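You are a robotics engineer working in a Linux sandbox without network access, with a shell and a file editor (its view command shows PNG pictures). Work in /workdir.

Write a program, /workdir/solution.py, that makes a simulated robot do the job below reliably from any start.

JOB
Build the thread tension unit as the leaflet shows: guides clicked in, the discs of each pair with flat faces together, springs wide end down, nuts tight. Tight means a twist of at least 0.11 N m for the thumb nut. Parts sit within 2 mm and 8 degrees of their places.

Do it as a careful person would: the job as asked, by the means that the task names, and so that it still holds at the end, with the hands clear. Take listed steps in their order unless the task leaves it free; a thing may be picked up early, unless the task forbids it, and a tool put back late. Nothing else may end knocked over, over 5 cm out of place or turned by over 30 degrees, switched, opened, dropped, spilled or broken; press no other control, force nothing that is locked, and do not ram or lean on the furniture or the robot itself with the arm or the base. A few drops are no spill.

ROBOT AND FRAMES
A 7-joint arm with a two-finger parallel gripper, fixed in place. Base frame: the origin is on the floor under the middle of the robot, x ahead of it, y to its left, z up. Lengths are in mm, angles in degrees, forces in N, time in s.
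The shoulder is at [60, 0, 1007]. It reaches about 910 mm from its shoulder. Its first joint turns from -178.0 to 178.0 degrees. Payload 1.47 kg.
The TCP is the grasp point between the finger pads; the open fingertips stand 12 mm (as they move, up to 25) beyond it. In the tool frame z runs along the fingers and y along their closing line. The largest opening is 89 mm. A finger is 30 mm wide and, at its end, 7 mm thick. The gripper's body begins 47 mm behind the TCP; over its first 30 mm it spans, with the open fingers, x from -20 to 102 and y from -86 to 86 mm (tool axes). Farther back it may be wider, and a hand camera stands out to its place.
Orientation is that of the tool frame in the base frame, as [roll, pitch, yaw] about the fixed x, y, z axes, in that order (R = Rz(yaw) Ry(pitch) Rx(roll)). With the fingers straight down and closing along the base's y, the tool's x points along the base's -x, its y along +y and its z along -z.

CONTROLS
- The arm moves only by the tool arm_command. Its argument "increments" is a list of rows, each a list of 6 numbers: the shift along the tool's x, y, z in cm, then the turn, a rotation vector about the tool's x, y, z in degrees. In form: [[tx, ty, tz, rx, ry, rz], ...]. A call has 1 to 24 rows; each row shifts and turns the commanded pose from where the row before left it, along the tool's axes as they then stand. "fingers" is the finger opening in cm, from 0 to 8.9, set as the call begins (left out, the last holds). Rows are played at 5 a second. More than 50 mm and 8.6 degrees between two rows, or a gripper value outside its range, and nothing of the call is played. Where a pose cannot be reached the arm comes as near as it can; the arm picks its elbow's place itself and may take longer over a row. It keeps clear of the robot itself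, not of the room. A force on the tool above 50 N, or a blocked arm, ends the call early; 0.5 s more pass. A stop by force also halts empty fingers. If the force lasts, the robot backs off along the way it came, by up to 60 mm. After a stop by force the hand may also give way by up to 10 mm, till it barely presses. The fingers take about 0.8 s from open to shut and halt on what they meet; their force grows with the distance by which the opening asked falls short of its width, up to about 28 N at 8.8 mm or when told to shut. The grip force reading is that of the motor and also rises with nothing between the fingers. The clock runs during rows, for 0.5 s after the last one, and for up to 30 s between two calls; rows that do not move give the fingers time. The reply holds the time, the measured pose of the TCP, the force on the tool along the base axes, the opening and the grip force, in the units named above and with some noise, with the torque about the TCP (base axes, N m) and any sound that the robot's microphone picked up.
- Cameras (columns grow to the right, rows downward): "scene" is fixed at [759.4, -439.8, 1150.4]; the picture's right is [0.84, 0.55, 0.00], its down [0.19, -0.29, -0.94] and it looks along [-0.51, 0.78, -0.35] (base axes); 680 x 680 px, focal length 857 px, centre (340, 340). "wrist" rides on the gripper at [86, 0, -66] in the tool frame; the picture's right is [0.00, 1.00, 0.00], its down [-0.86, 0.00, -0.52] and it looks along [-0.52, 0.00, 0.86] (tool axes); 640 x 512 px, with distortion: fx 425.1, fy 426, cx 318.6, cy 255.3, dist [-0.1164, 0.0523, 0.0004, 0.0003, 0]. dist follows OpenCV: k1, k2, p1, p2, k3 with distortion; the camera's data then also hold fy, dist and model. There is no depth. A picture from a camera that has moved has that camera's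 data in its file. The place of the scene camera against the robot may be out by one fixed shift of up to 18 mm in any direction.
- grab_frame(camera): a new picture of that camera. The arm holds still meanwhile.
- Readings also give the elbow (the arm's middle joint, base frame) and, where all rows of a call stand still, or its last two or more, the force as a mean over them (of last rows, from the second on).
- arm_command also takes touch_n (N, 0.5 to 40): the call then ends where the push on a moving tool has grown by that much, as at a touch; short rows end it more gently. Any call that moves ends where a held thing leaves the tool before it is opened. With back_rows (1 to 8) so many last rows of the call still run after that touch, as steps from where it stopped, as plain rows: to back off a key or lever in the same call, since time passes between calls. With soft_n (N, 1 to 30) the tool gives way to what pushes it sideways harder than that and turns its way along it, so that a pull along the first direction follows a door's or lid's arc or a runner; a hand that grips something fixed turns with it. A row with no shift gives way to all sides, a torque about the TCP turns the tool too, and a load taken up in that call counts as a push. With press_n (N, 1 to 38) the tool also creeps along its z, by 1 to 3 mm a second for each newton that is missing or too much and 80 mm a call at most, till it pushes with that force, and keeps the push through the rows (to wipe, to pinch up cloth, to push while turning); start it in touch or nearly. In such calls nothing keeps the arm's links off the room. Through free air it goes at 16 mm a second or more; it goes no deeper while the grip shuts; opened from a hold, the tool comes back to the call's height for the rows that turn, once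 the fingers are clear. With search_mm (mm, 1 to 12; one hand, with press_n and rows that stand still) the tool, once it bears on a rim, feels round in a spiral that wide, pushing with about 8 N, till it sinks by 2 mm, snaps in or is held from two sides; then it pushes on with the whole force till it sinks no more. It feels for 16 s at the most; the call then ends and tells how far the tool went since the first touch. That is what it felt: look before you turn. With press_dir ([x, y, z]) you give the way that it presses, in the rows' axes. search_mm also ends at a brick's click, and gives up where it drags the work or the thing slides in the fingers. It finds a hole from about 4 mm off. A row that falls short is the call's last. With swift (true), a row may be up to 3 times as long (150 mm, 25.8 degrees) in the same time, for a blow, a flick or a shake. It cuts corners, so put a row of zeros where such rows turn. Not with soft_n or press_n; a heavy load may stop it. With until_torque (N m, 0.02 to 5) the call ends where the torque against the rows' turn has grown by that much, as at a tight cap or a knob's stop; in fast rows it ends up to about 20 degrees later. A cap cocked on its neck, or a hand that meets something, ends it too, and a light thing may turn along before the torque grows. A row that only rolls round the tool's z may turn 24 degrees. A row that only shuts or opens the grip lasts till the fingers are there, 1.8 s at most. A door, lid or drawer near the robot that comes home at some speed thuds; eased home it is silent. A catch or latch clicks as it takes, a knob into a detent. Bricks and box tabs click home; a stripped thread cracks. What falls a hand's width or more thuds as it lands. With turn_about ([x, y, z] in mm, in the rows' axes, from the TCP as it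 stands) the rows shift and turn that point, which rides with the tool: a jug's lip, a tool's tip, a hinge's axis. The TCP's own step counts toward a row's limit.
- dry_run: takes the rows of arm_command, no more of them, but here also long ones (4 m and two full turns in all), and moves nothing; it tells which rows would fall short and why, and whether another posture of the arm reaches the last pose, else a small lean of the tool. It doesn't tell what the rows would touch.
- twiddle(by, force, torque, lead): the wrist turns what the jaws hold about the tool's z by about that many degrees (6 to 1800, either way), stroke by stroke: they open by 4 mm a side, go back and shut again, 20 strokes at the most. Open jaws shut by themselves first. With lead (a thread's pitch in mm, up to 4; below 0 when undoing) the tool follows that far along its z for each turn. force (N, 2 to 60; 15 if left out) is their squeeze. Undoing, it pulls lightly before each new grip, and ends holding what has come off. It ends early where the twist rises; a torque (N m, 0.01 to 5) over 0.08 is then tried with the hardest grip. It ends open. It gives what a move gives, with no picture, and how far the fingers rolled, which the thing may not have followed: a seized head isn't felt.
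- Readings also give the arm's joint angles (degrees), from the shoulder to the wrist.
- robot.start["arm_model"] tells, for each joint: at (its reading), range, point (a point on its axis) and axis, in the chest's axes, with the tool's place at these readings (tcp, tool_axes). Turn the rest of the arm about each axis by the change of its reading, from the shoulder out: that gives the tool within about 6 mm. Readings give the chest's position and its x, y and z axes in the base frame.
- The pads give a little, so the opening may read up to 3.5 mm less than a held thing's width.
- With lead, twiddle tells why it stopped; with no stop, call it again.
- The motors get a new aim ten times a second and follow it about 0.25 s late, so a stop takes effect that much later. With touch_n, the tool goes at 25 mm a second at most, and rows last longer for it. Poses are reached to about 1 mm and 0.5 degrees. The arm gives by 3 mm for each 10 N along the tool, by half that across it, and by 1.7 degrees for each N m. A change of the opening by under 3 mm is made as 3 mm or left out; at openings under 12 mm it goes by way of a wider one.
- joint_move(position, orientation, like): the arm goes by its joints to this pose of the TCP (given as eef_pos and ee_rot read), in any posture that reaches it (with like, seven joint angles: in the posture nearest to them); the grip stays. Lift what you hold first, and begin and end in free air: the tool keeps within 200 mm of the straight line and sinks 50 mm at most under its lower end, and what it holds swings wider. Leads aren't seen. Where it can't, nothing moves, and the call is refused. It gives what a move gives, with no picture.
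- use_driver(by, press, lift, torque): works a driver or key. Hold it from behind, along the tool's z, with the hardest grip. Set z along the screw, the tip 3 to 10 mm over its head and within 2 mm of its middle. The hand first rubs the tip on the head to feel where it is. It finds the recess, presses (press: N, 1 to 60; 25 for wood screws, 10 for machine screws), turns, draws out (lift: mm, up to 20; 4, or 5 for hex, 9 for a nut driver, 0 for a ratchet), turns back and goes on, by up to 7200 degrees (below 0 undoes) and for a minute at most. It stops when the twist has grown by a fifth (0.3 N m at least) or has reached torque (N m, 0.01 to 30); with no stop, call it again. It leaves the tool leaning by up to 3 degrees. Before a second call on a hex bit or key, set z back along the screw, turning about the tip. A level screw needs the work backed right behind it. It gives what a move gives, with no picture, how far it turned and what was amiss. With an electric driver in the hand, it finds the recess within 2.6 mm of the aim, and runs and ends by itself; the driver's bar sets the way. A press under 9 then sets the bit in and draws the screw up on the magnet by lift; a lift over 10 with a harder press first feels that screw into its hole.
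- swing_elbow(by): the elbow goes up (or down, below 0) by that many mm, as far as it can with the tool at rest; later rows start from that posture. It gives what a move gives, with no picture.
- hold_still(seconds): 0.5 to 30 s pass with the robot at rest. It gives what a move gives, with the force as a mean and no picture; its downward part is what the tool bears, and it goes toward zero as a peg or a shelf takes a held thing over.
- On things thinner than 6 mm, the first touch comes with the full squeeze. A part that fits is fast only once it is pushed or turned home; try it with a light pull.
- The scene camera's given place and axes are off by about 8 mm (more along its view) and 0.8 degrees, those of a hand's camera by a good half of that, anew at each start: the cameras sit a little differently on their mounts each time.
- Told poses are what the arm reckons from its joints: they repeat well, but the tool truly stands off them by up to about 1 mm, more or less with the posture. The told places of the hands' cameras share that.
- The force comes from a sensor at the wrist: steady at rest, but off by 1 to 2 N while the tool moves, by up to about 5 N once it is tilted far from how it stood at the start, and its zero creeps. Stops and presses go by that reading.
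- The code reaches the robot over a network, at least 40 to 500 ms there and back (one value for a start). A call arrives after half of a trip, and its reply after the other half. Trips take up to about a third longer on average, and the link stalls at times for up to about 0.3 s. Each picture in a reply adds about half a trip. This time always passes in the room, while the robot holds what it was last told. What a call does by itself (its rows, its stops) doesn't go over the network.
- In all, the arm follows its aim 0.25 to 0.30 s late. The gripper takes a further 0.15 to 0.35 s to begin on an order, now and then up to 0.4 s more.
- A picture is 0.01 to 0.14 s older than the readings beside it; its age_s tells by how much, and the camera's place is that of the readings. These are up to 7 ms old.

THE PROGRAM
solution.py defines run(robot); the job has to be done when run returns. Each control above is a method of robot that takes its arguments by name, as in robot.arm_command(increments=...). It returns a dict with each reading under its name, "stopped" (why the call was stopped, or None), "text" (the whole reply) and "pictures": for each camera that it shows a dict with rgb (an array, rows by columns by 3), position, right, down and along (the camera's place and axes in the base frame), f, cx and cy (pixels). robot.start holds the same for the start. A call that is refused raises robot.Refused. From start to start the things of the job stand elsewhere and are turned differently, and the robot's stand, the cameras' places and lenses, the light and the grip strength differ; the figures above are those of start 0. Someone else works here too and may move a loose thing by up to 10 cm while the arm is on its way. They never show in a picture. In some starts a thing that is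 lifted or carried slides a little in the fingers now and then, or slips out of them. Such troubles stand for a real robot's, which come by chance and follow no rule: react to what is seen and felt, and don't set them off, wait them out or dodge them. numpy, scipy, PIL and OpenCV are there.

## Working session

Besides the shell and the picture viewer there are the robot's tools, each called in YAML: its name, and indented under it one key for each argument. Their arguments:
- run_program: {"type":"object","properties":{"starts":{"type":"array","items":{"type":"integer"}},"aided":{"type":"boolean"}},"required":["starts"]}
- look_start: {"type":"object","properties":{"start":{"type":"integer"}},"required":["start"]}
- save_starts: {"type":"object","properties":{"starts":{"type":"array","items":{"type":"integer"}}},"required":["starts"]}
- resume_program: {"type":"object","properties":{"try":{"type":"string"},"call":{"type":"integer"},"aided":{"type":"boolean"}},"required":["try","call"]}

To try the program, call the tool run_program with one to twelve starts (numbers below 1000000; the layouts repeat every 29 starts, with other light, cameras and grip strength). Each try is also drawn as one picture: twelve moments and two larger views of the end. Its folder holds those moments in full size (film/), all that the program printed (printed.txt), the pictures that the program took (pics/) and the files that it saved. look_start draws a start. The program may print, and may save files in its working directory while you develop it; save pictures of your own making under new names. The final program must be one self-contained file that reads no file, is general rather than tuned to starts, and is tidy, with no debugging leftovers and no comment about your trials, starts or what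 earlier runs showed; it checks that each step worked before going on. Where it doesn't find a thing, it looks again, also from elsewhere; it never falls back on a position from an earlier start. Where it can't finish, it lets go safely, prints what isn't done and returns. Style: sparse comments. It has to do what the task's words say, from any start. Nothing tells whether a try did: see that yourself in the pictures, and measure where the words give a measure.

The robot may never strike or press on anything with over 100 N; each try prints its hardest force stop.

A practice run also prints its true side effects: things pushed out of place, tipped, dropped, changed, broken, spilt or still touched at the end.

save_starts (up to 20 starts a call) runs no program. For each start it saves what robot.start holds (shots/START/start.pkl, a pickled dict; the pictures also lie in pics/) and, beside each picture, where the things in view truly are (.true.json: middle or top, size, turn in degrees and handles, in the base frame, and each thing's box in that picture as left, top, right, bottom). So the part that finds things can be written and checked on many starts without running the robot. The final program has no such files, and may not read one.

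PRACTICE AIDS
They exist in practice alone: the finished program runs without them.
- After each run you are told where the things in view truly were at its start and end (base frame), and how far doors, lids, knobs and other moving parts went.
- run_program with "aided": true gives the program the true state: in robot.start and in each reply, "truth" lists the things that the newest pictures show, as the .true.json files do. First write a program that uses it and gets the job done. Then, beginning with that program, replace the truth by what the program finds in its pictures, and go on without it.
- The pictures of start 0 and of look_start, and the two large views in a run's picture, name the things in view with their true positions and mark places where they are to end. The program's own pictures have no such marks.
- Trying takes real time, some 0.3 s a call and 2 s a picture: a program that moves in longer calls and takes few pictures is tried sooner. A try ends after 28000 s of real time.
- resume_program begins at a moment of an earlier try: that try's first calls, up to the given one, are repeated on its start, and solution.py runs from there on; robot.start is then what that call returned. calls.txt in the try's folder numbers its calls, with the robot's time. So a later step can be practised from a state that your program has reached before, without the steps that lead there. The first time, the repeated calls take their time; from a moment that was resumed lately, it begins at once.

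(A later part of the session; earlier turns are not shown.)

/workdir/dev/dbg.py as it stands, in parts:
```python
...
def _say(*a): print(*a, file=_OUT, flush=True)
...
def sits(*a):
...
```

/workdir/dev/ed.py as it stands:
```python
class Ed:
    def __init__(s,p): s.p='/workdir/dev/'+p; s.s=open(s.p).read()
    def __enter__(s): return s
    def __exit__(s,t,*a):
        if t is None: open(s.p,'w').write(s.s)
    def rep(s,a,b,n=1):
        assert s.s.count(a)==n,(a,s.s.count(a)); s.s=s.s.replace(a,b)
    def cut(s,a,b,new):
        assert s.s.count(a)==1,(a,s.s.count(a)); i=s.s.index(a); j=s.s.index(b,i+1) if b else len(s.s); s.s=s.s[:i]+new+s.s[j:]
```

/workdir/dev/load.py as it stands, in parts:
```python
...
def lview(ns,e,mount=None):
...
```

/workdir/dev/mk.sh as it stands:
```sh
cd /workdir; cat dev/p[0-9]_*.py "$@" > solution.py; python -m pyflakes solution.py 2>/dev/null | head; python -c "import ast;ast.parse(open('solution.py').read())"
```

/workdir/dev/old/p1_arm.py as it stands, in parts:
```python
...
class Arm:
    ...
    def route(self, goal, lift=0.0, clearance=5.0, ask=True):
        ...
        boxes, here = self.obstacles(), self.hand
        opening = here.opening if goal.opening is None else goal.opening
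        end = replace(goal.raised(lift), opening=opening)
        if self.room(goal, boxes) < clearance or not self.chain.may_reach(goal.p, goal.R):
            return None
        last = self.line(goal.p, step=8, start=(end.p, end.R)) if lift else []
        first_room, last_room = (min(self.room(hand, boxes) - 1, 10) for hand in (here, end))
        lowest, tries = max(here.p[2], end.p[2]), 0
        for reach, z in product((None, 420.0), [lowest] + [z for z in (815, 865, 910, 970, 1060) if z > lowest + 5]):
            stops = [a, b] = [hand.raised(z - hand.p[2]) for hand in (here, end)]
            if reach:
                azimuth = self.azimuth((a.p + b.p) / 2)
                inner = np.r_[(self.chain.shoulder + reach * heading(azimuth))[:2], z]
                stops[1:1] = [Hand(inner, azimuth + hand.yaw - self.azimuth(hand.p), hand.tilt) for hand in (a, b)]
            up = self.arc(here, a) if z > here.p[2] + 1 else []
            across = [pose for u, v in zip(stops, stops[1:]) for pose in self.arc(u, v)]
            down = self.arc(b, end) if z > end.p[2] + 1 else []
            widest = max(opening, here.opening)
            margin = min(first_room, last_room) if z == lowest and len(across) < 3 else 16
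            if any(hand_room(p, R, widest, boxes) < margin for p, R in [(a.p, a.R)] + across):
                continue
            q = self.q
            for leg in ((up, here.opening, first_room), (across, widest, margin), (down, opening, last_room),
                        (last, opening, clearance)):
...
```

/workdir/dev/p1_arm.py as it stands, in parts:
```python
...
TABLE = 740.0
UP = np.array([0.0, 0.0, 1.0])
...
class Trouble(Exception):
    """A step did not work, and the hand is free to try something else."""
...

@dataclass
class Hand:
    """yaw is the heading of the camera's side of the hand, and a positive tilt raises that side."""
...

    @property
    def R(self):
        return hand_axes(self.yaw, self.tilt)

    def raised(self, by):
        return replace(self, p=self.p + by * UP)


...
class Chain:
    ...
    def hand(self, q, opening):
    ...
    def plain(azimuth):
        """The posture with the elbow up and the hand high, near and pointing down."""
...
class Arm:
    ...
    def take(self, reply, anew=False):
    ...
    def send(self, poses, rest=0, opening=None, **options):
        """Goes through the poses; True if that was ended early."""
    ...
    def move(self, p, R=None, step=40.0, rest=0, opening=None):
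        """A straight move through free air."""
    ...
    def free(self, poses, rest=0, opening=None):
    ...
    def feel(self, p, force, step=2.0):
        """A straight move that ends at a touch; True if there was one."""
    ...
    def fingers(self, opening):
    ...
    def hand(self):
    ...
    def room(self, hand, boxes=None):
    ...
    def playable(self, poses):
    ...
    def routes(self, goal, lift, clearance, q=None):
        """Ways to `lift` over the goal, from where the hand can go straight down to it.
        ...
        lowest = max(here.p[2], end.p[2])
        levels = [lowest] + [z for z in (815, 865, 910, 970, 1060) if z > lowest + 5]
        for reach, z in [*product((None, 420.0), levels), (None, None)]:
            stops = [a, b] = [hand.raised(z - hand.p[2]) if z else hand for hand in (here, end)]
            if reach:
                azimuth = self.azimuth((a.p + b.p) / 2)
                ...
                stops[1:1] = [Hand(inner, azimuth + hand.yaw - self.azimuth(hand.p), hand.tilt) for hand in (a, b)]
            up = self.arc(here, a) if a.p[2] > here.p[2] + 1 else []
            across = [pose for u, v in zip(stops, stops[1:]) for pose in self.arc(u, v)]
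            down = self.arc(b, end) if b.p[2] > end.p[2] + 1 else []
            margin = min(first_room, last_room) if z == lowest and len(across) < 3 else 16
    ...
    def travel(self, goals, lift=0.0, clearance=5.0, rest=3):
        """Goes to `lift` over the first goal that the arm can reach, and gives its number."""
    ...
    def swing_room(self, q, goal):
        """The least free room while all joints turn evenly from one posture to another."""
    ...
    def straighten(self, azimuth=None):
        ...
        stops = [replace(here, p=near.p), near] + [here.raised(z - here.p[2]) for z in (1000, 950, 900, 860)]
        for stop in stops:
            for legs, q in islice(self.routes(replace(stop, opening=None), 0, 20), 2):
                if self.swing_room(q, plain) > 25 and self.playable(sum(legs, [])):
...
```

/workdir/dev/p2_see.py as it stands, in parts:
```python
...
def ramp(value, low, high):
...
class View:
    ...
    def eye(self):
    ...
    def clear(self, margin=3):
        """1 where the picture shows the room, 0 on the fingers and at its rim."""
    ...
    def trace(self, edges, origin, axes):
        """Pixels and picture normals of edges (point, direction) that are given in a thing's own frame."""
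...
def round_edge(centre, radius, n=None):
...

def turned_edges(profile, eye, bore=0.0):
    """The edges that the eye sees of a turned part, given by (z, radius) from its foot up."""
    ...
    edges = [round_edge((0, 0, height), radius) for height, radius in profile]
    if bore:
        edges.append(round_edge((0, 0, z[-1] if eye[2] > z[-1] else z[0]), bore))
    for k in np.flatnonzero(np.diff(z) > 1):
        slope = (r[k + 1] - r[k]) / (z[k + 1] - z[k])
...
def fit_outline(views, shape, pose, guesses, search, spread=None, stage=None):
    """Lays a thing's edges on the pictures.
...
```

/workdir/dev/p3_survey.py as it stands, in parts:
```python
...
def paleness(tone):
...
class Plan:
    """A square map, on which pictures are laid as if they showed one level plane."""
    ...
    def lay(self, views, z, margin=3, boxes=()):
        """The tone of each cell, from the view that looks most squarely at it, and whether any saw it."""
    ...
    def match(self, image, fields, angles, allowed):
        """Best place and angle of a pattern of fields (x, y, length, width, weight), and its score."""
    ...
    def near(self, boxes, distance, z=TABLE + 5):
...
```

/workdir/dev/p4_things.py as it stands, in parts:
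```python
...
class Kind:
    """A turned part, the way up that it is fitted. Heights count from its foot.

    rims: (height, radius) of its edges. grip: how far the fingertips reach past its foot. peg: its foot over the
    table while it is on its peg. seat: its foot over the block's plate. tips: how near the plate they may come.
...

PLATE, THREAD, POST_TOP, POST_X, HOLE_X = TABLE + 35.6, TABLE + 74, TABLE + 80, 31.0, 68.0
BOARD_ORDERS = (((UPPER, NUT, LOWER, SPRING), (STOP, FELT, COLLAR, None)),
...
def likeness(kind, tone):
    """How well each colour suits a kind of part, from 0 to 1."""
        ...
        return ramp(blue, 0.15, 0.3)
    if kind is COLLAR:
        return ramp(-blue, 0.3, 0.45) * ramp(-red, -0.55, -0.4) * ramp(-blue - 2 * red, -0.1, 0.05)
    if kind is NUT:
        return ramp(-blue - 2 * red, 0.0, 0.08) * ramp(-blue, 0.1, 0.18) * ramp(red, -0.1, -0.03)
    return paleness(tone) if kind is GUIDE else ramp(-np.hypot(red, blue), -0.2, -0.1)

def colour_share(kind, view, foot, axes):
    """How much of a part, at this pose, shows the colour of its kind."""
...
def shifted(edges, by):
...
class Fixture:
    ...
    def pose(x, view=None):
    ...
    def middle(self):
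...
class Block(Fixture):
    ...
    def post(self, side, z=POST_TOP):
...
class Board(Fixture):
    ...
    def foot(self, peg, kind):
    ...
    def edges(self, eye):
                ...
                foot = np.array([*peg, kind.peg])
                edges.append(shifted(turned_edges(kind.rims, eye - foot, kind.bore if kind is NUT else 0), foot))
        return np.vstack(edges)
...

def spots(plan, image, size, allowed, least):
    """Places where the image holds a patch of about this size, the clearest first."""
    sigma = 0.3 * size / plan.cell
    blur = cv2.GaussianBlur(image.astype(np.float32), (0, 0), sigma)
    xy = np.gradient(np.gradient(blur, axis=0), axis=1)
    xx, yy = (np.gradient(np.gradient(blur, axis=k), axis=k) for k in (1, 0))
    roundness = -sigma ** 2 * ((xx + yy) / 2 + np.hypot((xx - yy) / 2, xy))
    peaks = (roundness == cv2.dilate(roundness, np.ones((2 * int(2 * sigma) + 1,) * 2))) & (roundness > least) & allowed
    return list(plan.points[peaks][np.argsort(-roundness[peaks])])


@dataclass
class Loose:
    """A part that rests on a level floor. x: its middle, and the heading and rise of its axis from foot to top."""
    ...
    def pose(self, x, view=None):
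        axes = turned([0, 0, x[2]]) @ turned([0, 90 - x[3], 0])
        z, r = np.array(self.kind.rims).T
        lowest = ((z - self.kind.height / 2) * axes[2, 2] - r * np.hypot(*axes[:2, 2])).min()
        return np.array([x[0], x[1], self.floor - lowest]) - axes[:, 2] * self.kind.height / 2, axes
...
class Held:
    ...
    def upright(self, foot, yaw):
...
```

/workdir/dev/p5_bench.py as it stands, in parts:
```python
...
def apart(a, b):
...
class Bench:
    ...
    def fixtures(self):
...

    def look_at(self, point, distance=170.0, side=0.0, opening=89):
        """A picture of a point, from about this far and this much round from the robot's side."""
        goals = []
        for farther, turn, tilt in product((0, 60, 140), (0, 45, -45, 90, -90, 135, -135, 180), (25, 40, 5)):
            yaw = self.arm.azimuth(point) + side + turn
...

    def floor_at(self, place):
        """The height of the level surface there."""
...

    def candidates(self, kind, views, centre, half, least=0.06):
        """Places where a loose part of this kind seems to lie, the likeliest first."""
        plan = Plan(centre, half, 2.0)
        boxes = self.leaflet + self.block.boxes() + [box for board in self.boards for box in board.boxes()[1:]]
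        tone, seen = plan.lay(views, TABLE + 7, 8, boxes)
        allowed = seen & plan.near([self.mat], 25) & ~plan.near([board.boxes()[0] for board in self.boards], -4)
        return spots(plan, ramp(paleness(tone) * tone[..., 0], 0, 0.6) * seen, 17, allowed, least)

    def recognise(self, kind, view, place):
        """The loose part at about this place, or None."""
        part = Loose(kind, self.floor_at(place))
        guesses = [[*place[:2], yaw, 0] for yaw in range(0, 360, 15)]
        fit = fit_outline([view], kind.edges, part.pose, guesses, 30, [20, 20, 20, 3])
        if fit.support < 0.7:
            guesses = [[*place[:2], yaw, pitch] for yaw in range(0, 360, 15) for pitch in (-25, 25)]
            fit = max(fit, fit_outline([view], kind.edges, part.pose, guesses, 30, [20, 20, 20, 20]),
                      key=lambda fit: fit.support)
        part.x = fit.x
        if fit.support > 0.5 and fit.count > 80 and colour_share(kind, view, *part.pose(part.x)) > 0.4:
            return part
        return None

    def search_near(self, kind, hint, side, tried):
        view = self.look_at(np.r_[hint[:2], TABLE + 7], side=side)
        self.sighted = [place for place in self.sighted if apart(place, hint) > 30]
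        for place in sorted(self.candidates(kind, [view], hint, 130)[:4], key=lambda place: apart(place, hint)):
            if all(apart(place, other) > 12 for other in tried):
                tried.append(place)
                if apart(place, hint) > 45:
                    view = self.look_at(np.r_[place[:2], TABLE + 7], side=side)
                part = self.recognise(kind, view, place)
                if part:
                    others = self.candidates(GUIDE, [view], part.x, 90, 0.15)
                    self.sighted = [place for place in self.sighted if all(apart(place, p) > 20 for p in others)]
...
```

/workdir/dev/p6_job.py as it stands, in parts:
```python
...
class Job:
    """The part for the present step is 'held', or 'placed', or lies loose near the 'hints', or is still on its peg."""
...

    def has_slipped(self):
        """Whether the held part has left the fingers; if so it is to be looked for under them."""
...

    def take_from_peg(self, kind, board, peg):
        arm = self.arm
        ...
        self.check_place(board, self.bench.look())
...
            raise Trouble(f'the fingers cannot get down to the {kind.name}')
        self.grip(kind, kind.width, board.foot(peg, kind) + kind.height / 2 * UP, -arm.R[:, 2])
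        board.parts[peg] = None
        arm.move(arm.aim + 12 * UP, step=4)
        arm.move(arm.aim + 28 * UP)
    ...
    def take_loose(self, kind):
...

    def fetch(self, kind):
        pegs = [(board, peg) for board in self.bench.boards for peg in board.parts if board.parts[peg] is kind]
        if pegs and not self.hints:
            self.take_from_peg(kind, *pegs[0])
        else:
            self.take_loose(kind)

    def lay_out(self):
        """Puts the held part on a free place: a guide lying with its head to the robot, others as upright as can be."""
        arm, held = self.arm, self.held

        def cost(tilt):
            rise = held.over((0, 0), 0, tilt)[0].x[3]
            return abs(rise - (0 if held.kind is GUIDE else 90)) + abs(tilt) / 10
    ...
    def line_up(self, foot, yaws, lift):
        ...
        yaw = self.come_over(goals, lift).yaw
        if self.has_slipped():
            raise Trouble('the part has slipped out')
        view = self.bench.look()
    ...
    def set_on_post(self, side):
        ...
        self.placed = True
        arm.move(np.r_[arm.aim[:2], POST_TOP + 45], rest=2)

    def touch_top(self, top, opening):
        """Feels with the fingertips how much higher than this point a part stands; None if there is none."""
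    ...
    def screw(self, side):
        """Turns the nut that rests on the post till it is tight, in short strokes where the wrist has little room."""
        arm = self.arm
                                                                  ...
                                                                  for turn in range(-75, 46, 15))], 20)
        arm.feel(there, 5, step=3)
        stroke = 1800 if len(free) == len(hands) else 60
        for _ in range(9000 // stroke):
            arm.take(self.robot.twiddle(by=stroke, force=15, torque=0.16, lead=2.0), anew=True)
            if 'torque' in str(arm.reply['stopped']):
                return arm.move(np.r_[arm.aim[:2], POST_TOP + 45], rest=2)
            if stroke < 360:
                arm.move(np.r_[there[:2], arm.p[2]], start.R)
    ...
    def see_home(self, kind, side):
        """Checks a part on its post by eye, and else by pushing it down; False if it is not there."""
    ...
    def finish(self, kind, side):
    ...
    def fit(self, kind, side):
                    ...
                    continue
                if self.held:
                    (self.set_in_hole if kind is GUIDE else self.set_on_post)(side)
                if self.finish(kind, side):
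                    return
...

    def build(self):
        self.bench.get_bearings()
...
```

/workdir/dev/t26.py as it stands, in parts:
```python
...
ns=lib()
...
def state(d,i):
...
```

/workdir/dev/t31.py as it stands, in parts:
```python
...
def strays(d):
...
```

View /workdir/dev/m1.png

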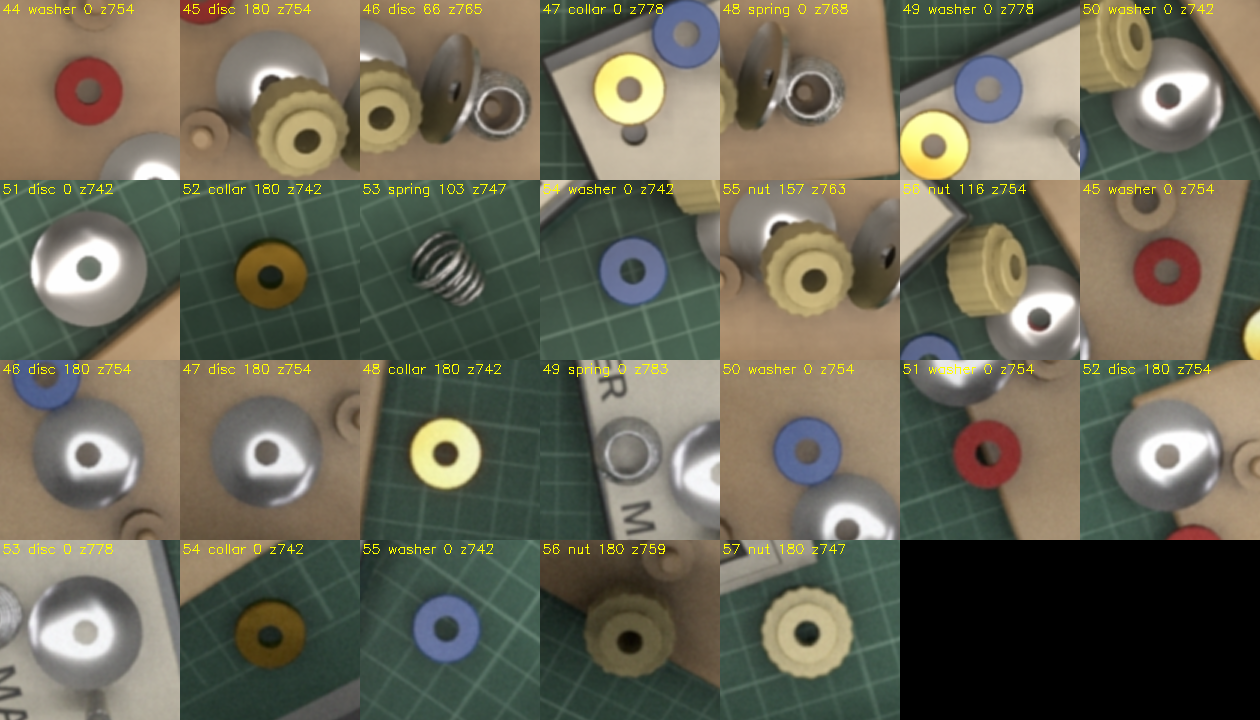

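```bash
cd /workdir && python - <<'E'
import sys; sys.path.insert(0,'/workdir/dev')
from ed import Ed
with Ed('p1_arm.py') as e:
    e.rep('''        levels = [lowest] + [z for z in (815, 865, 910, 970, 1060) if z > lowest + 5]
        for reach, z in [*product((None, 420.0), levels), (None, None)]:
            stops = [a, b] = [hand.raised(z - hand.p[2]) if z else hand for hand in (here, end)]
''','''        for reach, z in product((None, 420.0), [lowest] + [z for z in (815, 865, 910, 970, 1060) if z > lowest + 5]):
            stops = [a, b] = [hand.raised(z - hand.p[2]) for hand in (here, end)]
''')
    e.rep("if a.p[2] > here.p[2] + 1","if z > here.p[2] + 1"); e.rep("if b.p[2] > end.p[2] + 1","if z > end.p[2] + 1")
    e.cut("        for stop in stops:\n            for legs, q in islice",None,'''        ways = (way for stop in stops for way in islice(self.routes(replace(stop, opening=None), 0, 20), 2))
        for legs, q in ways:
            if self.swing_room(q, plain) > 25 and self.playable(sum(legs, [])):
                self.free(sum(legs, []))
                break
        else:
            if self.swing_room(self.q, plain) < 30:
                return False
        angles = Rotation.from_matrix(home.R).as_euler('xyz', degrees=True).tolist()
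        with suppress(self.robot.Refused):
            self.take(self.robot.joint_move(position=home.p.tolist(), orientation=angles, like=plain.tolist()), anew=True)
            return True
        return False
''')
with Ed('p2_see.py') as e:
    e.rep("def turned_edges(profile, eye, bore=0.0):","def turned_edges(profile, eye):")
    e.rep("    if bore:\n        edges.append(round_edge((0, 0, z[-1] if eye[2] > z[-1] else z[0]), bore))\n","")
with Ed('p4_things.py') as e:
    e.cut('    rims: (height, radius) of its edges.','PLATE, THREAD','''    rims: (height, radius) of its edges. bore: the heights of its hole's two ends. rests: the rises of its axis at
    which it can lie loose. grip: how far the fingertips reach past its foot. peg: its foot over the table while it
    is on its peg. seat: its foot over the block's plate. tips: how near the plate the fingertips may come.
    """
    name: str
    width: float
    height: float
    rims: tuple
    bore: tuple = ()
    rests: tuple = (90, 0)
    grip: float = 7.5
    peg: float = 21.0
    seat: float = 0.0
    tips: float = 1.5

    def edges(self, eye):
        edges = turned_edges(self.rims, eye)
        if self.bore:
            edges = np.r_[edges, round_edge((0, 0, self.bore[int(eye[2] > self.bore[1])]), 3.4)]
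        return edges


GUIDE = Kind('guide', 14, 24, ((0, 1.8), (1.2, 3), (7, 3), (7, 7), (10, 7), (12, 4), (14.2, 4), (16, 7), (23.7, 7)),
             rests=(0, 25, -25, -90), seat=-7.0)
FELT = Kind('felt washer', 18, 5, ((0.2, 8.85), (4.8, 8.8)), (0.2, 4.8))
LOWER = Kind('lower disc', 30, 5, ((0, 14.8), (1.5, 15)), (3.6, 5), (90, -90), grip=5.0, peg=18.0, seat=2.2)
UPPER = Kind('upper disc', 30, 5, ((3.2, 14.8), (4.8, 15)), (0, 1.4), (90, -90), grip=7.0, seat=7.2, tips=5.5)
COLLAR = Kind('brass collar', 18.6, 5, ((0.2, 9.3), (4.9, 9.1)), (0.2, 4.9), seat=9.2, tips=14.0)
SPRING = Kind('cone spring', 20, 15, ((1.3, 9.4), (15, 5.8)), rests=(90, -14, -90), seat=14.2, tips=14.0)
STOP = Kind('stop washer', 18, 4, ((0, 8.8), (3.6, 8.8)), (0, 3.6), seat=29.0, tips=23.0)
NUT = Kind('thumb nut', 24, 14, ((0, 7.4), (3.6, 7.4), (3.6, 11.7), (13.8, 11.6)), (0, 13.8), (90, -90, 0),
           grip=4.0, seat=33.0, tips=20.0)
STACK = (FELT, LOWER, UPPER, COLLAR, SPRING, STOP, NUT)

''')
    e.rep("shifted(turned_edges(kind.rims, eye - foot, kind.bore if kind is NUT else 0), foot)","shifted(turned_edges(kind.rims, eye - foot), foot)")
    e.cut("    if kind is COLLAR:\n        return ramp(-blue, 0.3","    return paleness(tone) if kind is GUIDE",'''    yellow = ramp(-blue - 2 * red, 0.0, 0.08) * ramp(-blue, 0.1, 0.18) * ramp(red, -0.1, -0.03)
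    if kind is COLLAR:
        brass = ramp(-blue, 0.3, 0.45) * ramp(-red, -0.55, -0.4) * ramp(-blue - 2 * red, -0.1, 0.05)
        return np.maximum(brass, yellow * ramp(tone[..., 0], 0.5, 0.7))
    if kind is NUT:
        return yellow
''')
    e.rep("        z, r = np.array(self.kind.rims).T\n        lowest","        z, r = np.array([*self.kind.rims, (0, 0), (self.kind.height, 0)]).T\n        lowest")
    e.cut("def spots(plan, image, size, allowed, least):","@dataclass\nclass Loose",'''def spots(plan, image, size, allowed, least):
    """Patches of about this size in the image: how clear each is, and its place."""
    sigma = 0.3 * size / plan.cell
    blur = cv2.GaussianBlur(image.astype(np.float32), (0, 0), sigma)
    xy = np.gradient(np.gradient(blur, axis=0), axis=1)
    xx, yy = (np.gradient(np.gradient(blur, axis=k), axis=k) for k in (1, 0))
    roundness = -sigma ** 2 * ((xx + yy) / 2 + np.hypot((xx - yy) / 2, xy))
    peaks = (roundness == cv2.dilate(roundness, np.ones((2 * int(2 * sigma) + 1,) * 2))) & (roundness > least) & allowed
    return list(zip(roundness[peaks], plan.points[peaks]))


''')
with Ed('p5_bench.py') as e:
    e.cut("    def floor_at(self, place):","    def search_near(",'''    def candidates(self, kind, views, centre, half, least=0.06):
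        """Places on the mat, the boards and the block where a loose part of this kind seems to lie, likeliest first."""
        plan, found = Plan(centre, half, 2.0), []
        boxes = self.leaflet + [box for thing in self.fixtures() for box in thing.boxes()]
        nearest = min(self.fixtures(), key=lambda thing: apart(thing.x, centre))
        floors = [(plan.near([self.mat], 25), TABLE + nearest.x[3] / 2)]
        floors += [(plan.near(thing.boxes()[:1], 1), thing.middle[2]) for thing in self.fixtures()]
        for cells, z in floors:
            tone, seen = plan.lay(views, z + min(kind.height, 14) / 2, 8, boxes)
            if (cells & seen).any():
                contrast = np.linalg.norm((tone - np.median(tone[cells & seen], 0)) * [0.5, 1, 1], axis=2)
                image = likeness(kind, tone) * ramp(contrast, 0.05, 0.2) * seen
                image *= ramp(tone[..., 0], 0, 0.6) if kind is GUIDE else 1
                found += [(worth, place + z * UP) for worth, place in spots(plan, image, max(kind.width, 17), cells & seen, least)]
        return [place for _, place in sorted(found, key=lambda spot: -spot[0])]

    @staticmethod
    def recognise(kind, view, place):
        """The loose part on the floor at about this place, or None."""
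        part, fits = Loose(kind, place[2]), []
        for rise in kind.rests:
            lying = abs(rise) < 90
            guesses = [[*place[:2], yaw, rise] for yaw in range(0, 360, 15 if lying else 360)]
            fit = fit_outline([view], kind.edges, part.pose, guesses, 24, [20, 20, 20, 3] if lying else [20, 20, 0.01, 0.01])
            if fit.support > 0.5 and fit.count > 0.6 * len(kind.edges(UP * 200)) and \\
                    colour_share(kind, view, *part.pose(fit.x)) > 0.4:
                fits.append(fit)
        return replace(part, x=max(fits, key=lambda fit: fit.support ** 3 * fit.count).x) if fits else None

''')
    e.rep("side=0.0, opening=89):","side=0.0, opening=89, tilts=(25, 40, 5)):")
    e.rep("-135, 180), (25, 40, 5)):","-135, 180), tilts):")
    e.cut("        view = self.look_at(np.r_[hint[:2], TABLE + 7], side=side)","                if part:\n                    others",'''        tilts = (25, 40, 5) if kind is GUIDE else (0, -10, 8)
        view = self.look_at(np.r_[hint[:2], TABLE + 7], side=side, tilts=tilts)
        self.sighted = [place for place in self.sighted if apart(place, hint) > 30]
        for place in sorted(self.candidates(kind, [view], hint, 130)[:4], key=lambda place: apart(place, hint)):
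            if all(apart(place, other) > 12 for other in tried):
                tried.append(place)
                if apart(place, hint) > 45:
                    view = self.look_at(place + 7 * UP, side=side, tilts=tilts)
                part = self.recognise(kind, view, place)
''')
E
cat > dev/t32.py <<'E'
import sys; sys.path.insert(0,'dev')
from t31 import *
KK={'felt washer':'FELT','tension disc':'UPPER','brass collar':'COLLAR','cone spring':'SPRING','stop washer':'STOP','thumb nut':'NUT'}
_f=ns['fit_outline']; F=[]
def ff(*a,**k):
    f=_f(*a,**k); F.append(f); return f
ns['fit_outline']=ff
for d in ('runs/021_start17','runs/021_start18'):
    L,S=strays(d); j,_=state(d,S[0][0]); b=j.bench; SV=[lview(ns,e) for e in L if e['name'].startswith('survey')][-4:]; sv={}
    for i,v,t in S:
        k=ns[KK[t['name']]]; c=np.array(t['centre'],float); C=b.candidates(k,[v],c,130); rank=[n for n,p in enumerate(C) if ns['apart'](p,c)<10]
        if k not in sv: sv[k]=b.candidates(k,SV,b.mat.centre,480)
        r2=[n for n,p in enumerate(sv[k]) if ns['apart'](p,c)<12]; F.clear()
        part=b.recognise(k,v,C[rank[0]]) if rank else None
        false=[tuple(p.round().astype(int).tolist()) for p in C[:4] if all(ns['apart'](p,q['centre'])>12 for _,_,q in S if q['name']==t['name']) and b.recognise(k,v,p)]
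        print(i,t['name'][-6:],t['tilt'],int(c[2]),'rank',rank[:1],len(C),'survey',r2[:1],[(round(f.support,2),f.count) for f in F[:len(k.rests)]],part and ((part.centre-c).round(1),part.x[3].round()),false or '')
E
python dev/t32.py
```

```text
44 washer 0 754 rank [0] 1 survey [0] [(0.97, 64), (0.4, 67)] (array([0.1, 0.6, 0.4]), np.float64(90.0)) 
45 n disc 180 754 rank [] 1 survey [7] [] None 
46 n disc 66 765 rank [3] 4 survey [15] [(0.23, 56), (0.4, 97)] None 
47 collar 0 778 rank [1] 3 survey [0] [(1.0, 70), (0.59, 56)] (array([0.5, 0.5, 0.1]), np.float64(90.0)) [(451, 116, 752)]
48 spring 0 768 rank [] 5 survey [] [(0.57, 76), (0.45, 69), (0.39, 28)] None [(467, 128, 752), (469, 96, 752)]
49 washer 0 778 rank [1] 2 survey [1] [(0.93, 61), (0.72, 65)] (array([ 0.3,  0.4, -0.4]), np.float64(90.0)) 
50 washer 0 742 rank [] 0 survey [] [] None 
51 n disc 0 742 rank [0] 3 survey [0] [(1.0, 56), (0.51, 97)] (array([0.8, 0.3, 0.9]), np.float64(90.0)) [(478, -168, 740)]
52 collar 180 742 rank [0] 2 survey [3] [(0.96, 69), (0.34, 68)] (array([-0.3,  0.1,  0.5]), np.float64(90.0)) [(493, -158, 740)]
53 spring 103 747 rank [0] 7 survey [0] [(0.59, 71), (0.46, 68), (0.62, 65)] (array([1.9, 0.8, 0.5]), np.float64(-90.0)) 
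54 washer 0 742 rank [0] 1 survey [0] [(0.89, 61), (0.67, 52)] (array([-0.4, -0.2,  0. ]), np.float64(90.0)) 
55 mb nut 157 763 rank [1] 2 survey [3] [(0.62, 80), (0.63, 95), (0.47, 126)] (array([-1.8, -1.3, -4.1]), np.float64(-90.0)) [(493, 5, 776)]
56 mb nut 116 754 rank [1] 2 survey [1] [(0.5, 78), (0.43, 91), (0.46, 114)] None 
45 washer 0 754 rank [0] 1 survey [1] [(1.0, 64), (0.42, 67)] (array([-0.8,  0.8, -0.1]), np.float64(90.0)) 
46 n disc 180 754 rank [0] 4 survey [1] [(0.86, 56), (0.76, 97)] (array([-1.1, -0.3, -0.1]), np.float64(-90.0)) [(351, 314, 776)]
47 n disc 180 754 rank [0] 4 survey [0] [(0.7, 56), (0.88, 97)] (array([-1.2,  0.1, -0.1]), np.float64(-90.0)) 
48 collar 180 742 rank [0] 1 survey [4] [(1.0, 70), (0.62, 69)] (array([-1.4,  0.4,  0.5]), np.float64(90.0)) 
49 spring 0 783 rank [] 12 survey [11] [(0.53, 70), (0.4, 68), (0.53, 66)] None [(265, 364, 751), (249, 368, 751), (437, 206, 740)]
50 washer 0 754 rank [0] 1 survey [1] [(0.95, 62), (0.49, 65)] (array([-0.4,  0.3, -0.6]), np.float64(90.0)) 
51 washer 0 754 rank [0] 2 survey [0] [(1.0, 64), (0.6, 67)] (array([-0.8,  0.6,  0.3]), np.float64(90.0)) 
52 n disc 180 754 rank [0] 6 survey [2] [(0.73, 56), (0.9, 97)] (array([-1.6,  0.4,  0.3]), np.float64(-90.0)) [(433, 207, 740)]
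53 n disc 0 778 rank [3] 8 survey [8] [(0.95, 56), (0.56, 97)] (array([-1.4,  0.9,  0.1]), np.float64(90.0)) 
54 collar 0 742 rank [0] 2 survey [0] [(0.93, 69), (0.37, 68)] (array([-0.3,  0.1,  0.9]), np.float64(90.0)) [(393, 28, 740)]
55 washer 0 742 rank [0] 1 survey [0] [(0.92, 61), (0.82, 65)] (array([-1.3,  0.8,  0. ]), np.float64(90.0)) 
56 mb nut 180 759 rank [0] 3 survey [2] [(0.67, 87), (0.62, 132), (0.47, 97)] (array([-0.6, -0. , -0.6]), np.float64(-90.0)) 
57 mb nut 180 747 rank [0] 1 survey [1] [(0.91, 79), (1.0, 91), (0.54, 127)] (array([-0.6,  0.9,  0.4]), np.float64(-90.0)) 
```

```bash
cd /workdir && python - <<'E'
import sys; sys.path.insert(0,'/workdir/dev')
from ed import Ed
with Ed('p6_job.py') as e:
    e.cut("    def has_slipped(self):","    def take_from_peg(",'''    @property
    def has_slipped(self):
        return self.held is not None and self.arm.opening < 1.5

''')
    e.rep("        if self.has_slipped():\n","        if self.has_slipped:\n")
    e.cut("        arm.move(place() + (kind.height + kind.grip + 3)","        arm.move(arm.aim + 12 * UP, step=4)",'''        arm.move(place() + (kind.height + kind.grip + 3) * UP, rest=2)
        board.parts[peg], self.hints = None, [place()]
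        if arm.feel(place(), 5, step=3) and arm.p[2] > place()[2] + 3:
            raise Trouble(f'the fingers cannot get down to the {kind.name}')
        self.grip(kind, kind.width, board.foot(peg, kind) + kind.height / 2 * UP, -arm.R[:, 2])
''')
    e.cut("    def fetch(self, kind):","    def lay_out(",'''    def fetch(self, kind):
        """Takes a part from a peg, unless one is astray; that one may have fallen onto a peg again."""
        pegs = [(board, peg) for board in self.bench.boards for peg in board.parts]
        for (board, peg), hint in product(pegs, [] if kind is GUIDE else self.hints):
            foot = board.foot(peg, kind)
            if not board.parts[peg] and apart(foot, hint) < 15 and sits(kind, self.bench.look_at(foot, slant=True), foot):
                return self.take_from_peg(kind, board, peg)
        for board, peg in pegs:
            if board.parts[peg] is kind and not self.hints:
                return self.take_from_peg(kind, board, peg)
        return self.take_loose(kind)

''')
    e.rep('''in short strokes where the wrist has little room."""''','''in short strokes where there is little room.

        False if there is no nut.
        """''')
    e.rep('''        arm.feel(there, 5, step=3)
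''','''        arm.feel(there, 5, step=3)
        if abs(arm.fingers(0) - NUT.width) > 3:
            arm.fingers(start.opening)
            return False
''')
    e.rep("                return arm.move(np.r_[arm.aim[:2], POST_TOP + 45], rest=2)\n","                arm.move(np.r_[arm.aim[:2], POST_TOP + 45], rest=2)\n                return True\n")
    e.cut("        if kind is NUT:\n            self.screw(side)","    def build(",'''        return (kind is not NUT or self.screw(side)) and self.see_home(kind, side)

    def get_clear(self):
        with suppress(Trouble):
            self.arm.send([], rest=3)
            if self.arm.p[2] < 900:
                self.arm.move(self.arm.aim + 30 * UP, step=15, rest=2)

    def fit(self, kind, side):
        """Fetches a part, sets it on and sees it home, taking the work up again wherever it went wrong."""
        self.hints, self.placed, reason = [], False, f'the {kind.name} does not stay in its place'
        for _ in range(12):
            try:
                if not (self.placed or self.held):
                    self.fetch(kind)
                if self.held and not self.held.ready:
                    self.lay_out()
                    continue
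                if self.held:
                    (self.set_in_hole if kind is GUIDE else self.set_on_post)(side)
                if self.finish(kind, side):
                    return
                self.hints, self.placed = [self.arm.p], False
            except Missing:
                raise
            except Trouble as trouble:
                reason = trouble
            self.get_clear()
            if self.has_slipped:
                self.held, self.hints = None, [self.arm.p]
                self.placed = kind is not GUIDE and apart(self.arm.p, self.bench.block.post(side)) < 12
        raise Trouble(reason)

''')
    e.rep('''            if self.held:
                self.lay_out()
        with suppress''','''            if self.held and not self.has_slipped:
                self.lay_out()
        with suppress''')
with Ed('p5_bench.py') as e:
    e.rep("side=0.0, opening=89, tilts=(25, 40, 5)):\n        \"\"\"A picture of a point, from about this far and this much round from the robot's side.\"\"\"\n        goals = []\n",
          "side=0.0, opening=89, slant=False):\n        \"\"\"A picture of a point, from about this far, this much round from the robot's side, from above or aslant.\"\"\"\n        goals, tilts = [], (0, -10, 8) if slant else (25, 40, 5)\n")
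    e.rep("        tilts = (25, 40, 5) if kind is GUIDE else (0, -10, 8)\n","")
    e.rep("side=side, tilts=tilts)","side=side, slant=kind is not GUIDE)",2)
E
cat > dev/x_slip.py <<'E'


_line_up, _jfit = Job.line_up, Job.fit
def _slip(self, foot, yaws, lift):
    arm = self.arm; rng = _S.setdefault('rng', np.random.default_rng(int(self.bench.block.x[1] + 1000)))
    if _S.pop('drop', None):
        a = arm.p.copy(); f = rng.choice([0, *rng.uniform(0.1, 0.9, 8), 1]); goal = self.held.upright(foot, arm.hand.yaw); p = a + (goal.p - a) * f
        if f: arm.travel([Hand(np.r_[p[:2], z], arm.hand.yaw, arm.hand.tilt) for z in (845, 865, 885)], rest=0)
        _say('   NOTE dropping', self.held.kind.name, round(f, 2), arm.aim); arm.fingers(arm.opening + 6); arm.fingers(0)
        raise Trouble('forced slip')
    return _line_up(self, foot, yaws, lift)
def _fit2(self, kind, side):
    _S['drop'] = True
    try: _jfit(self, kind, side)
    except Trouble as t:
        _say('   NOTE GAVE UP', t)
        if self.held: self.lay_out()
        self.held = None
        if kind is not GUIDE: self.bench.block.stacks[side].append(kind)
Job.line_up, Job.fit = _slip, _fit2
_screw = Job.screw
Job.screw = lambda self, side: _screw(self, side) if side == 1 else True
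E
sh dev/mk.sh; python dev/lint.py; sh dev/mk.sh dev/dbg.py dev/x_slip.py
```

```text
unused globals []
unused methods/attrs []
unknown attrs ['LENGTH', 'NAME', 'TOP', 'WIDTH']
long lines [132, 408, 633, 1253, 1263, 1329, 1404]
```

run_program:
  starts: [19,20]
  aided: true

```text
start 19: the program ran to its end; ended at 2246 s after 1320 calls; force stops 0; side effects: none; picture: runs/022_start19/film.png
truly, at the start (base frame, mm): tension block middle [282.0, 346.0, 780.0], turned -97.0 degrees; felt washer middle [129.0, 571.0, 763.0], turned 139.0 degrees; tension disc middle [131.0, 490.0, 760.0], turned 139.0 degrees; tension disc middle [48.0, 561.0, 763.0], turned 139.0 degrees; brass collar middle [170.0, 535.0, 763.0], turned 139.0 degrees; cone spring middle [173.0, 454.0, 768.0], turned 139.0 degrees; stop washer middle [87.0, 607.0, 763.0], turned 139.0 degrees; felt washer middle [401.0, 130.0, 763.0], turned 127.0 degrees; tension disc middle [416.0, 210.0, 760.0], turned 127.0 degrees; tension disc middle [482.0, 122.0, 763.0], turned 127.0 degrees; brass collar middle [368.0, 174.0, 763.0], turned 127.0 degrees; cone spring middle [434.0, 86.0, 768.0], turned 127.0 degrees; stop washer middle [467.0, 42.0, 763.0], turned 127.0 degrees; thumb nut middle [89.0, 525.0, 768.0], turned 139.0 degrees; thread guide middle [394.0, 417.0, 747.0], turned 13.0 degrees; thumb nut middle [449.0, 166.0, 768.0], turned 127.0 degrees
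truly, at the end (base frame, mm): tension block middle [280.0, 343.0, 780.0], turned -98.0 degrees; tension disc middle [277.0, 312.0, 780.0], turned 126.0 degrees; tension disc middle [278.0, 311.0, 785.0], turned 140.0 degrees; brass collar middle [239.0, 396.0, 742.0], turned 168.0 degrees; cone spring middle [514.0, 265.0, 747.0], turned 129.0 degrees; stop washer middle [277.0, 312.0, 786.0], turned 149.0 degrees; tension disc middle [403.0, 330.0, 742.0], turned -2.0 degrees; tension disc middle [286.0, 374.0, 783.0], turned 148.0 degrees; brass collar middle [286.0, 373.0, 785.0], turned -158.0 degrees; cone spring middle [285.0, 374.0, 795.0], turned 100.0 degrees; stop washer middle [286.0, 373.0, 804.0], turned -163.0 degrees; thumb nut middle [277.0, 312.0, 815.0], turned 122.0 degrees; thread guide middle [292.0, 410.0, 781.0], turned -46.0 degrees; thumb nut middle [286.0, 373.0, 821.0], turned 178.0 degrees; thread guide middle [272.0, 275.0, 781.0], turned -152.0 degrees; tension unit leaflet middle [412.0, 557.0, 885.0], turned -49.0 degrees

start 20: the program ran to its end; ended at 2709 s after 1582 calls; force stops 0; side effects: none; picture: runs/022_start20/film.png
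truly, at the start (base frame, mm): tension block middle [423.0, 338.0, 780.0], turned 17.0 degrees; felt washer middle [208.0, 480.0, 763.0], turned 155.0 degrees; tension disc middle [233.0, 403.0, 760.0], turned 155.0 degrees; tension disc middle [133.0, 449.0, 763.0], turned 155.0 degrees; brass collar middle [258.0, 457.0, 763.0], turned 155.0 degrees; cone spring middle [283.0, 380.0, 768.0], turned 155.0 degrees; stop washer middle [158.0, 503.0, 763.0], turned 155.0 degrees; felt washer middle [560.0, 161.0, 763.0], turned 134.0 degrees; tension disc middle [564.0, 242.0, 760.0], turned 134.0 degrees; tension disc middle [641.0, 163.0, 763.0], turned 134.0 degrees; brass collar middle [521.0, 200.0, 763.0], turned 134.0 degrees; cone spring middle [598.0, 121.0, 768.0], turned 134.0 degrees; stop washer middle [637.0, 82.0, 763.0], turned 134.0 degrees; thumb nut middle [183.0, 426.0, 768.0], turned 155.0 degrees; thread guide middle [252.0, 670.0, 747.0], turned 140.0 degrees; thumb nut middle [602.0, 203.0, 768.0], turned 134.0 degrees
truly, at the end (base frame, mm):
```

```bash
cd /workdir && cat > dev/an2.py <<'E'
import sys,re,glob
for d in sorted(glob.glob(f'/workdir/runs/{sys.argv[1]}*')):
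    print('#####',d.split('/')[-1]); line=''; pic=''
    for l in open(d+'/trace.txt'):
        l=l.strip()
        if l.startswith('=='): print(line); line=re.sub(r"[\[\]',]|fit |call ",'',l[3:])+':'; continue
        m=re.match(r'#\d+ pic(\d+) (\S+)',l)
        if m: pic=m[1]; continue
        if 'dropping' in l: line+=f" DROP{l.split('[')[0].split()[-1]}@{pic}"
        elif 'TROUBLE' in l and 'forced' not in l: line+=' !'+l.split()[1].replace('travel','tr')+pic+('' if 'travel' in l else '('+' '.join(l.split()[-3:])+')')
        elif l=='survey': line+=' S'
        elif 'lay_out' in l: line+=' LAY'
        elif l.startswith('held'): line+=f" held{pic}/{float(l.split(']')[1].split()[0]):.0f}"
        elif l.startswith('lowered'): line+=' on'
        elif 'does not sit' in l: line+=' nosit'
        elif l.startswith('top'): line+=' '+l.replace(' ','')
        elif 'GAVE UP' in l: line+=' GAVEUP'
        elif 'Error' in l: line+=' '+l
    print(line)
E
python dev/an2.py 022 | cut -c1-330
```

```text
##### 022_start19
 S
guide 1 43: !tr13 held14/-90 LAY held16/-40 DROP0.5@16 held18/-40 on top2.3
guide -1 117: !tr20 held21/90 LAY held23/-40 DROP0.24@23 !tr25 held26/-90 LAY held28/-40 on top2.1
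felt washer 1 216: held30/-0 DROP0.35@30 held32/0 on
felt washer -1 263: held35/0 DROP0.48@35 held37/-0 on
lower disc 1 300: held40/0 DROP0.39@40 !grip42(the lower disc) held44/0 on
lower disc -1 353: held47/-0 DROP0.37@47 !grip49(the lower disc) !grip51(the lower disc) !grip53(the lower disc) !grip55(the lower disc) held57/0 !free57(on its way) !tr58 held59/-124 LAY !tr59 !tr60 held61/-125 LAY !tr62 held63/-125 LAY !tr64 held65/-125 LAY !tr66 held67/-125 LAY !tr68 held69/-125 LAY !fit69(on its way) GAVEUP
upper disc 1 585: held70/0 DROP1.0@70
upper disc -1 603: held72/0 DROP0.63@72 held74/0 on
brass collar 1 645: held77/0 DROP0.63@77 !take_loose79(where it was) !take_loose81(where it was) !take_loose83(where it was) !take_loose85(where it was) !take_loose87(where it was) !take_loose89(where it was) !take_loose91(where it was) !take_loose93(where it was) !take_loose95(where it was) !take_loose97(where it was) !take_loo
brass collar -1 792: held100/-0 DROP0.0@100 held102/0 on
cone spring 1 830: held105/0 DROP0.58@105 !tr107 !tr107 !tr110 held111/-125 LAY !tr111 !tr112 held113/-125 LAY !tr114 held115/-57 LAY !take_loose117(where it was) S !tr125 !take_loose126(where it was) !tr127 !take_loose128(where it was) !tr129 !tr129 !tr130 !take_loose131(where it was) !tr132 !take_loose133(where it was) !tr134 
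cone spring -1 1012: held135/-0 DROP1.0@135
stop washer 1 1029: held137/-0 DROP0.27@137 held139/-0 on nosit topNone S !tr148 S !seek154(to be found) GAVEUP
stop washer -1 1120: held155/-0 DROP0.76@155 held157/0 on
thumb nut 1 1159: held160/0 DROP1.0@160 !line_up161(in the fingers) on
thumb nut -1 1200: held164/-0 DROP0.11@164 held166/0 on nosit top6.1 !see_home168(down its post) nosit top6.2 !see_home169(down its post) nosit top6.0 !see_home170(down its post) nosit top6.0 !see_home171(down its post) nosit top6.0 !see_home172(down its post) nosit top5.9 !see_home173(down its post) nosit top5.7 !see_home174(do
##### 022_start20
 S
guide 1 43: held14/-40 DROP0.2@14 !tr16 held17/90 LAY held19/-40 on top1.5
guide -1 115: held22/-40 DROP0.44@22 held25/-40 on top1.1
felt washer 1 171: held27/-0 DROP1.0@27
felt washer -1 188: held29/0 DROP0.3@29 held31/-0 on
lower disc 1 226: held34/0 DROP0.0@34 held36/-0 on
lower disc -1 265: held39/-0 DROP0.52@39 !grip41(the lower disc) !grip43(the lower disc) held45/0 on
upper disc 1 338: held48/-0 DROP0.42@48 held50/-0 on
upper disc -1 380: held53/-0 DROP0.23@53 S !tr58 !tr60 S !tr67 !tr68 !tr68 !seek68(to be found) GAVEUP
brass collar 1 444: held69/-0 DROP0.86@69 held71/0 on
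brass collar -1 491: held74/0 DROP0.48@74 !tr76 !tr76 !tr77 !tr77 !tr78 !tr78 !tr79 !tr79 !tr80 !tr80 !tr81 !tr81 !tr82 !tr82 !tr83 !tr83 !tr84 !tr84 !tr85 !tr85 !tr86 !tr86 !fit86(for the arm) GAVEUP
cone spring 1 565: held87/-0 DROP0.33@87 !tr88 !take_loose89(where it was) !tr90 !take_loose91(where it was) !tr92 !take_loose93(where it was) !tr94 !take_loose95(where it was) !tr96 !take_loose97(where it was) held99/-0 on
cone spring -1 662: held102/0 DROP0.83@102 !tr103 !grip104(the cone spring) !take_loose106(where it was) !take_loose108(where it was) !tr109 !take_loose110(where it was) !tr111 !take_loose112(where it was) !take_loose114(where it was) !grip116(the cone spring) !tr118 !take_loose119(where it was) !tr122 !tr122 !tr125 !grip126(the
stop washer 1 829: held129/-0 DROP0.0@129 held131/-0 on
stop washer -1 867: held134/-0 DROP0.43@134 nosit S !take_loose144(where it was) S S !tr157 !take_loose158(where it was) S S !tr171 !take_loose172(where it was) S !tr179 !take_loose180(where it was) S S !tr193 !take_loose194(where it was) S S !tr208 !take_loose209(where it was) !tr211 !take_loose212(where it was) S S !tr225 !tak
thumb nut 1 1303: held257/0 DROP0.16@257 nosit !tr259 held260/-125 LAY !tr261 held262/-125 LAY !tr263 held264/-125 LAY !tr265 held266/-125 LAY !tr267 held268/-60 LAY held270/0 on
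thumb nut -1 1463: held273/0 DROP0.3@273 held275/0 on nosit top5.4 !see_home277(down its post) nosit top5.4 !see_home278(down its post) nosit top5.6 !see_home279(down its post) nosit top5.4 !see_home280(down its post) nosit top5.4 !see_home281(down its post) nosit top5.4 !see_home282(down its post) nosit top5.4 !see_home283(down
```

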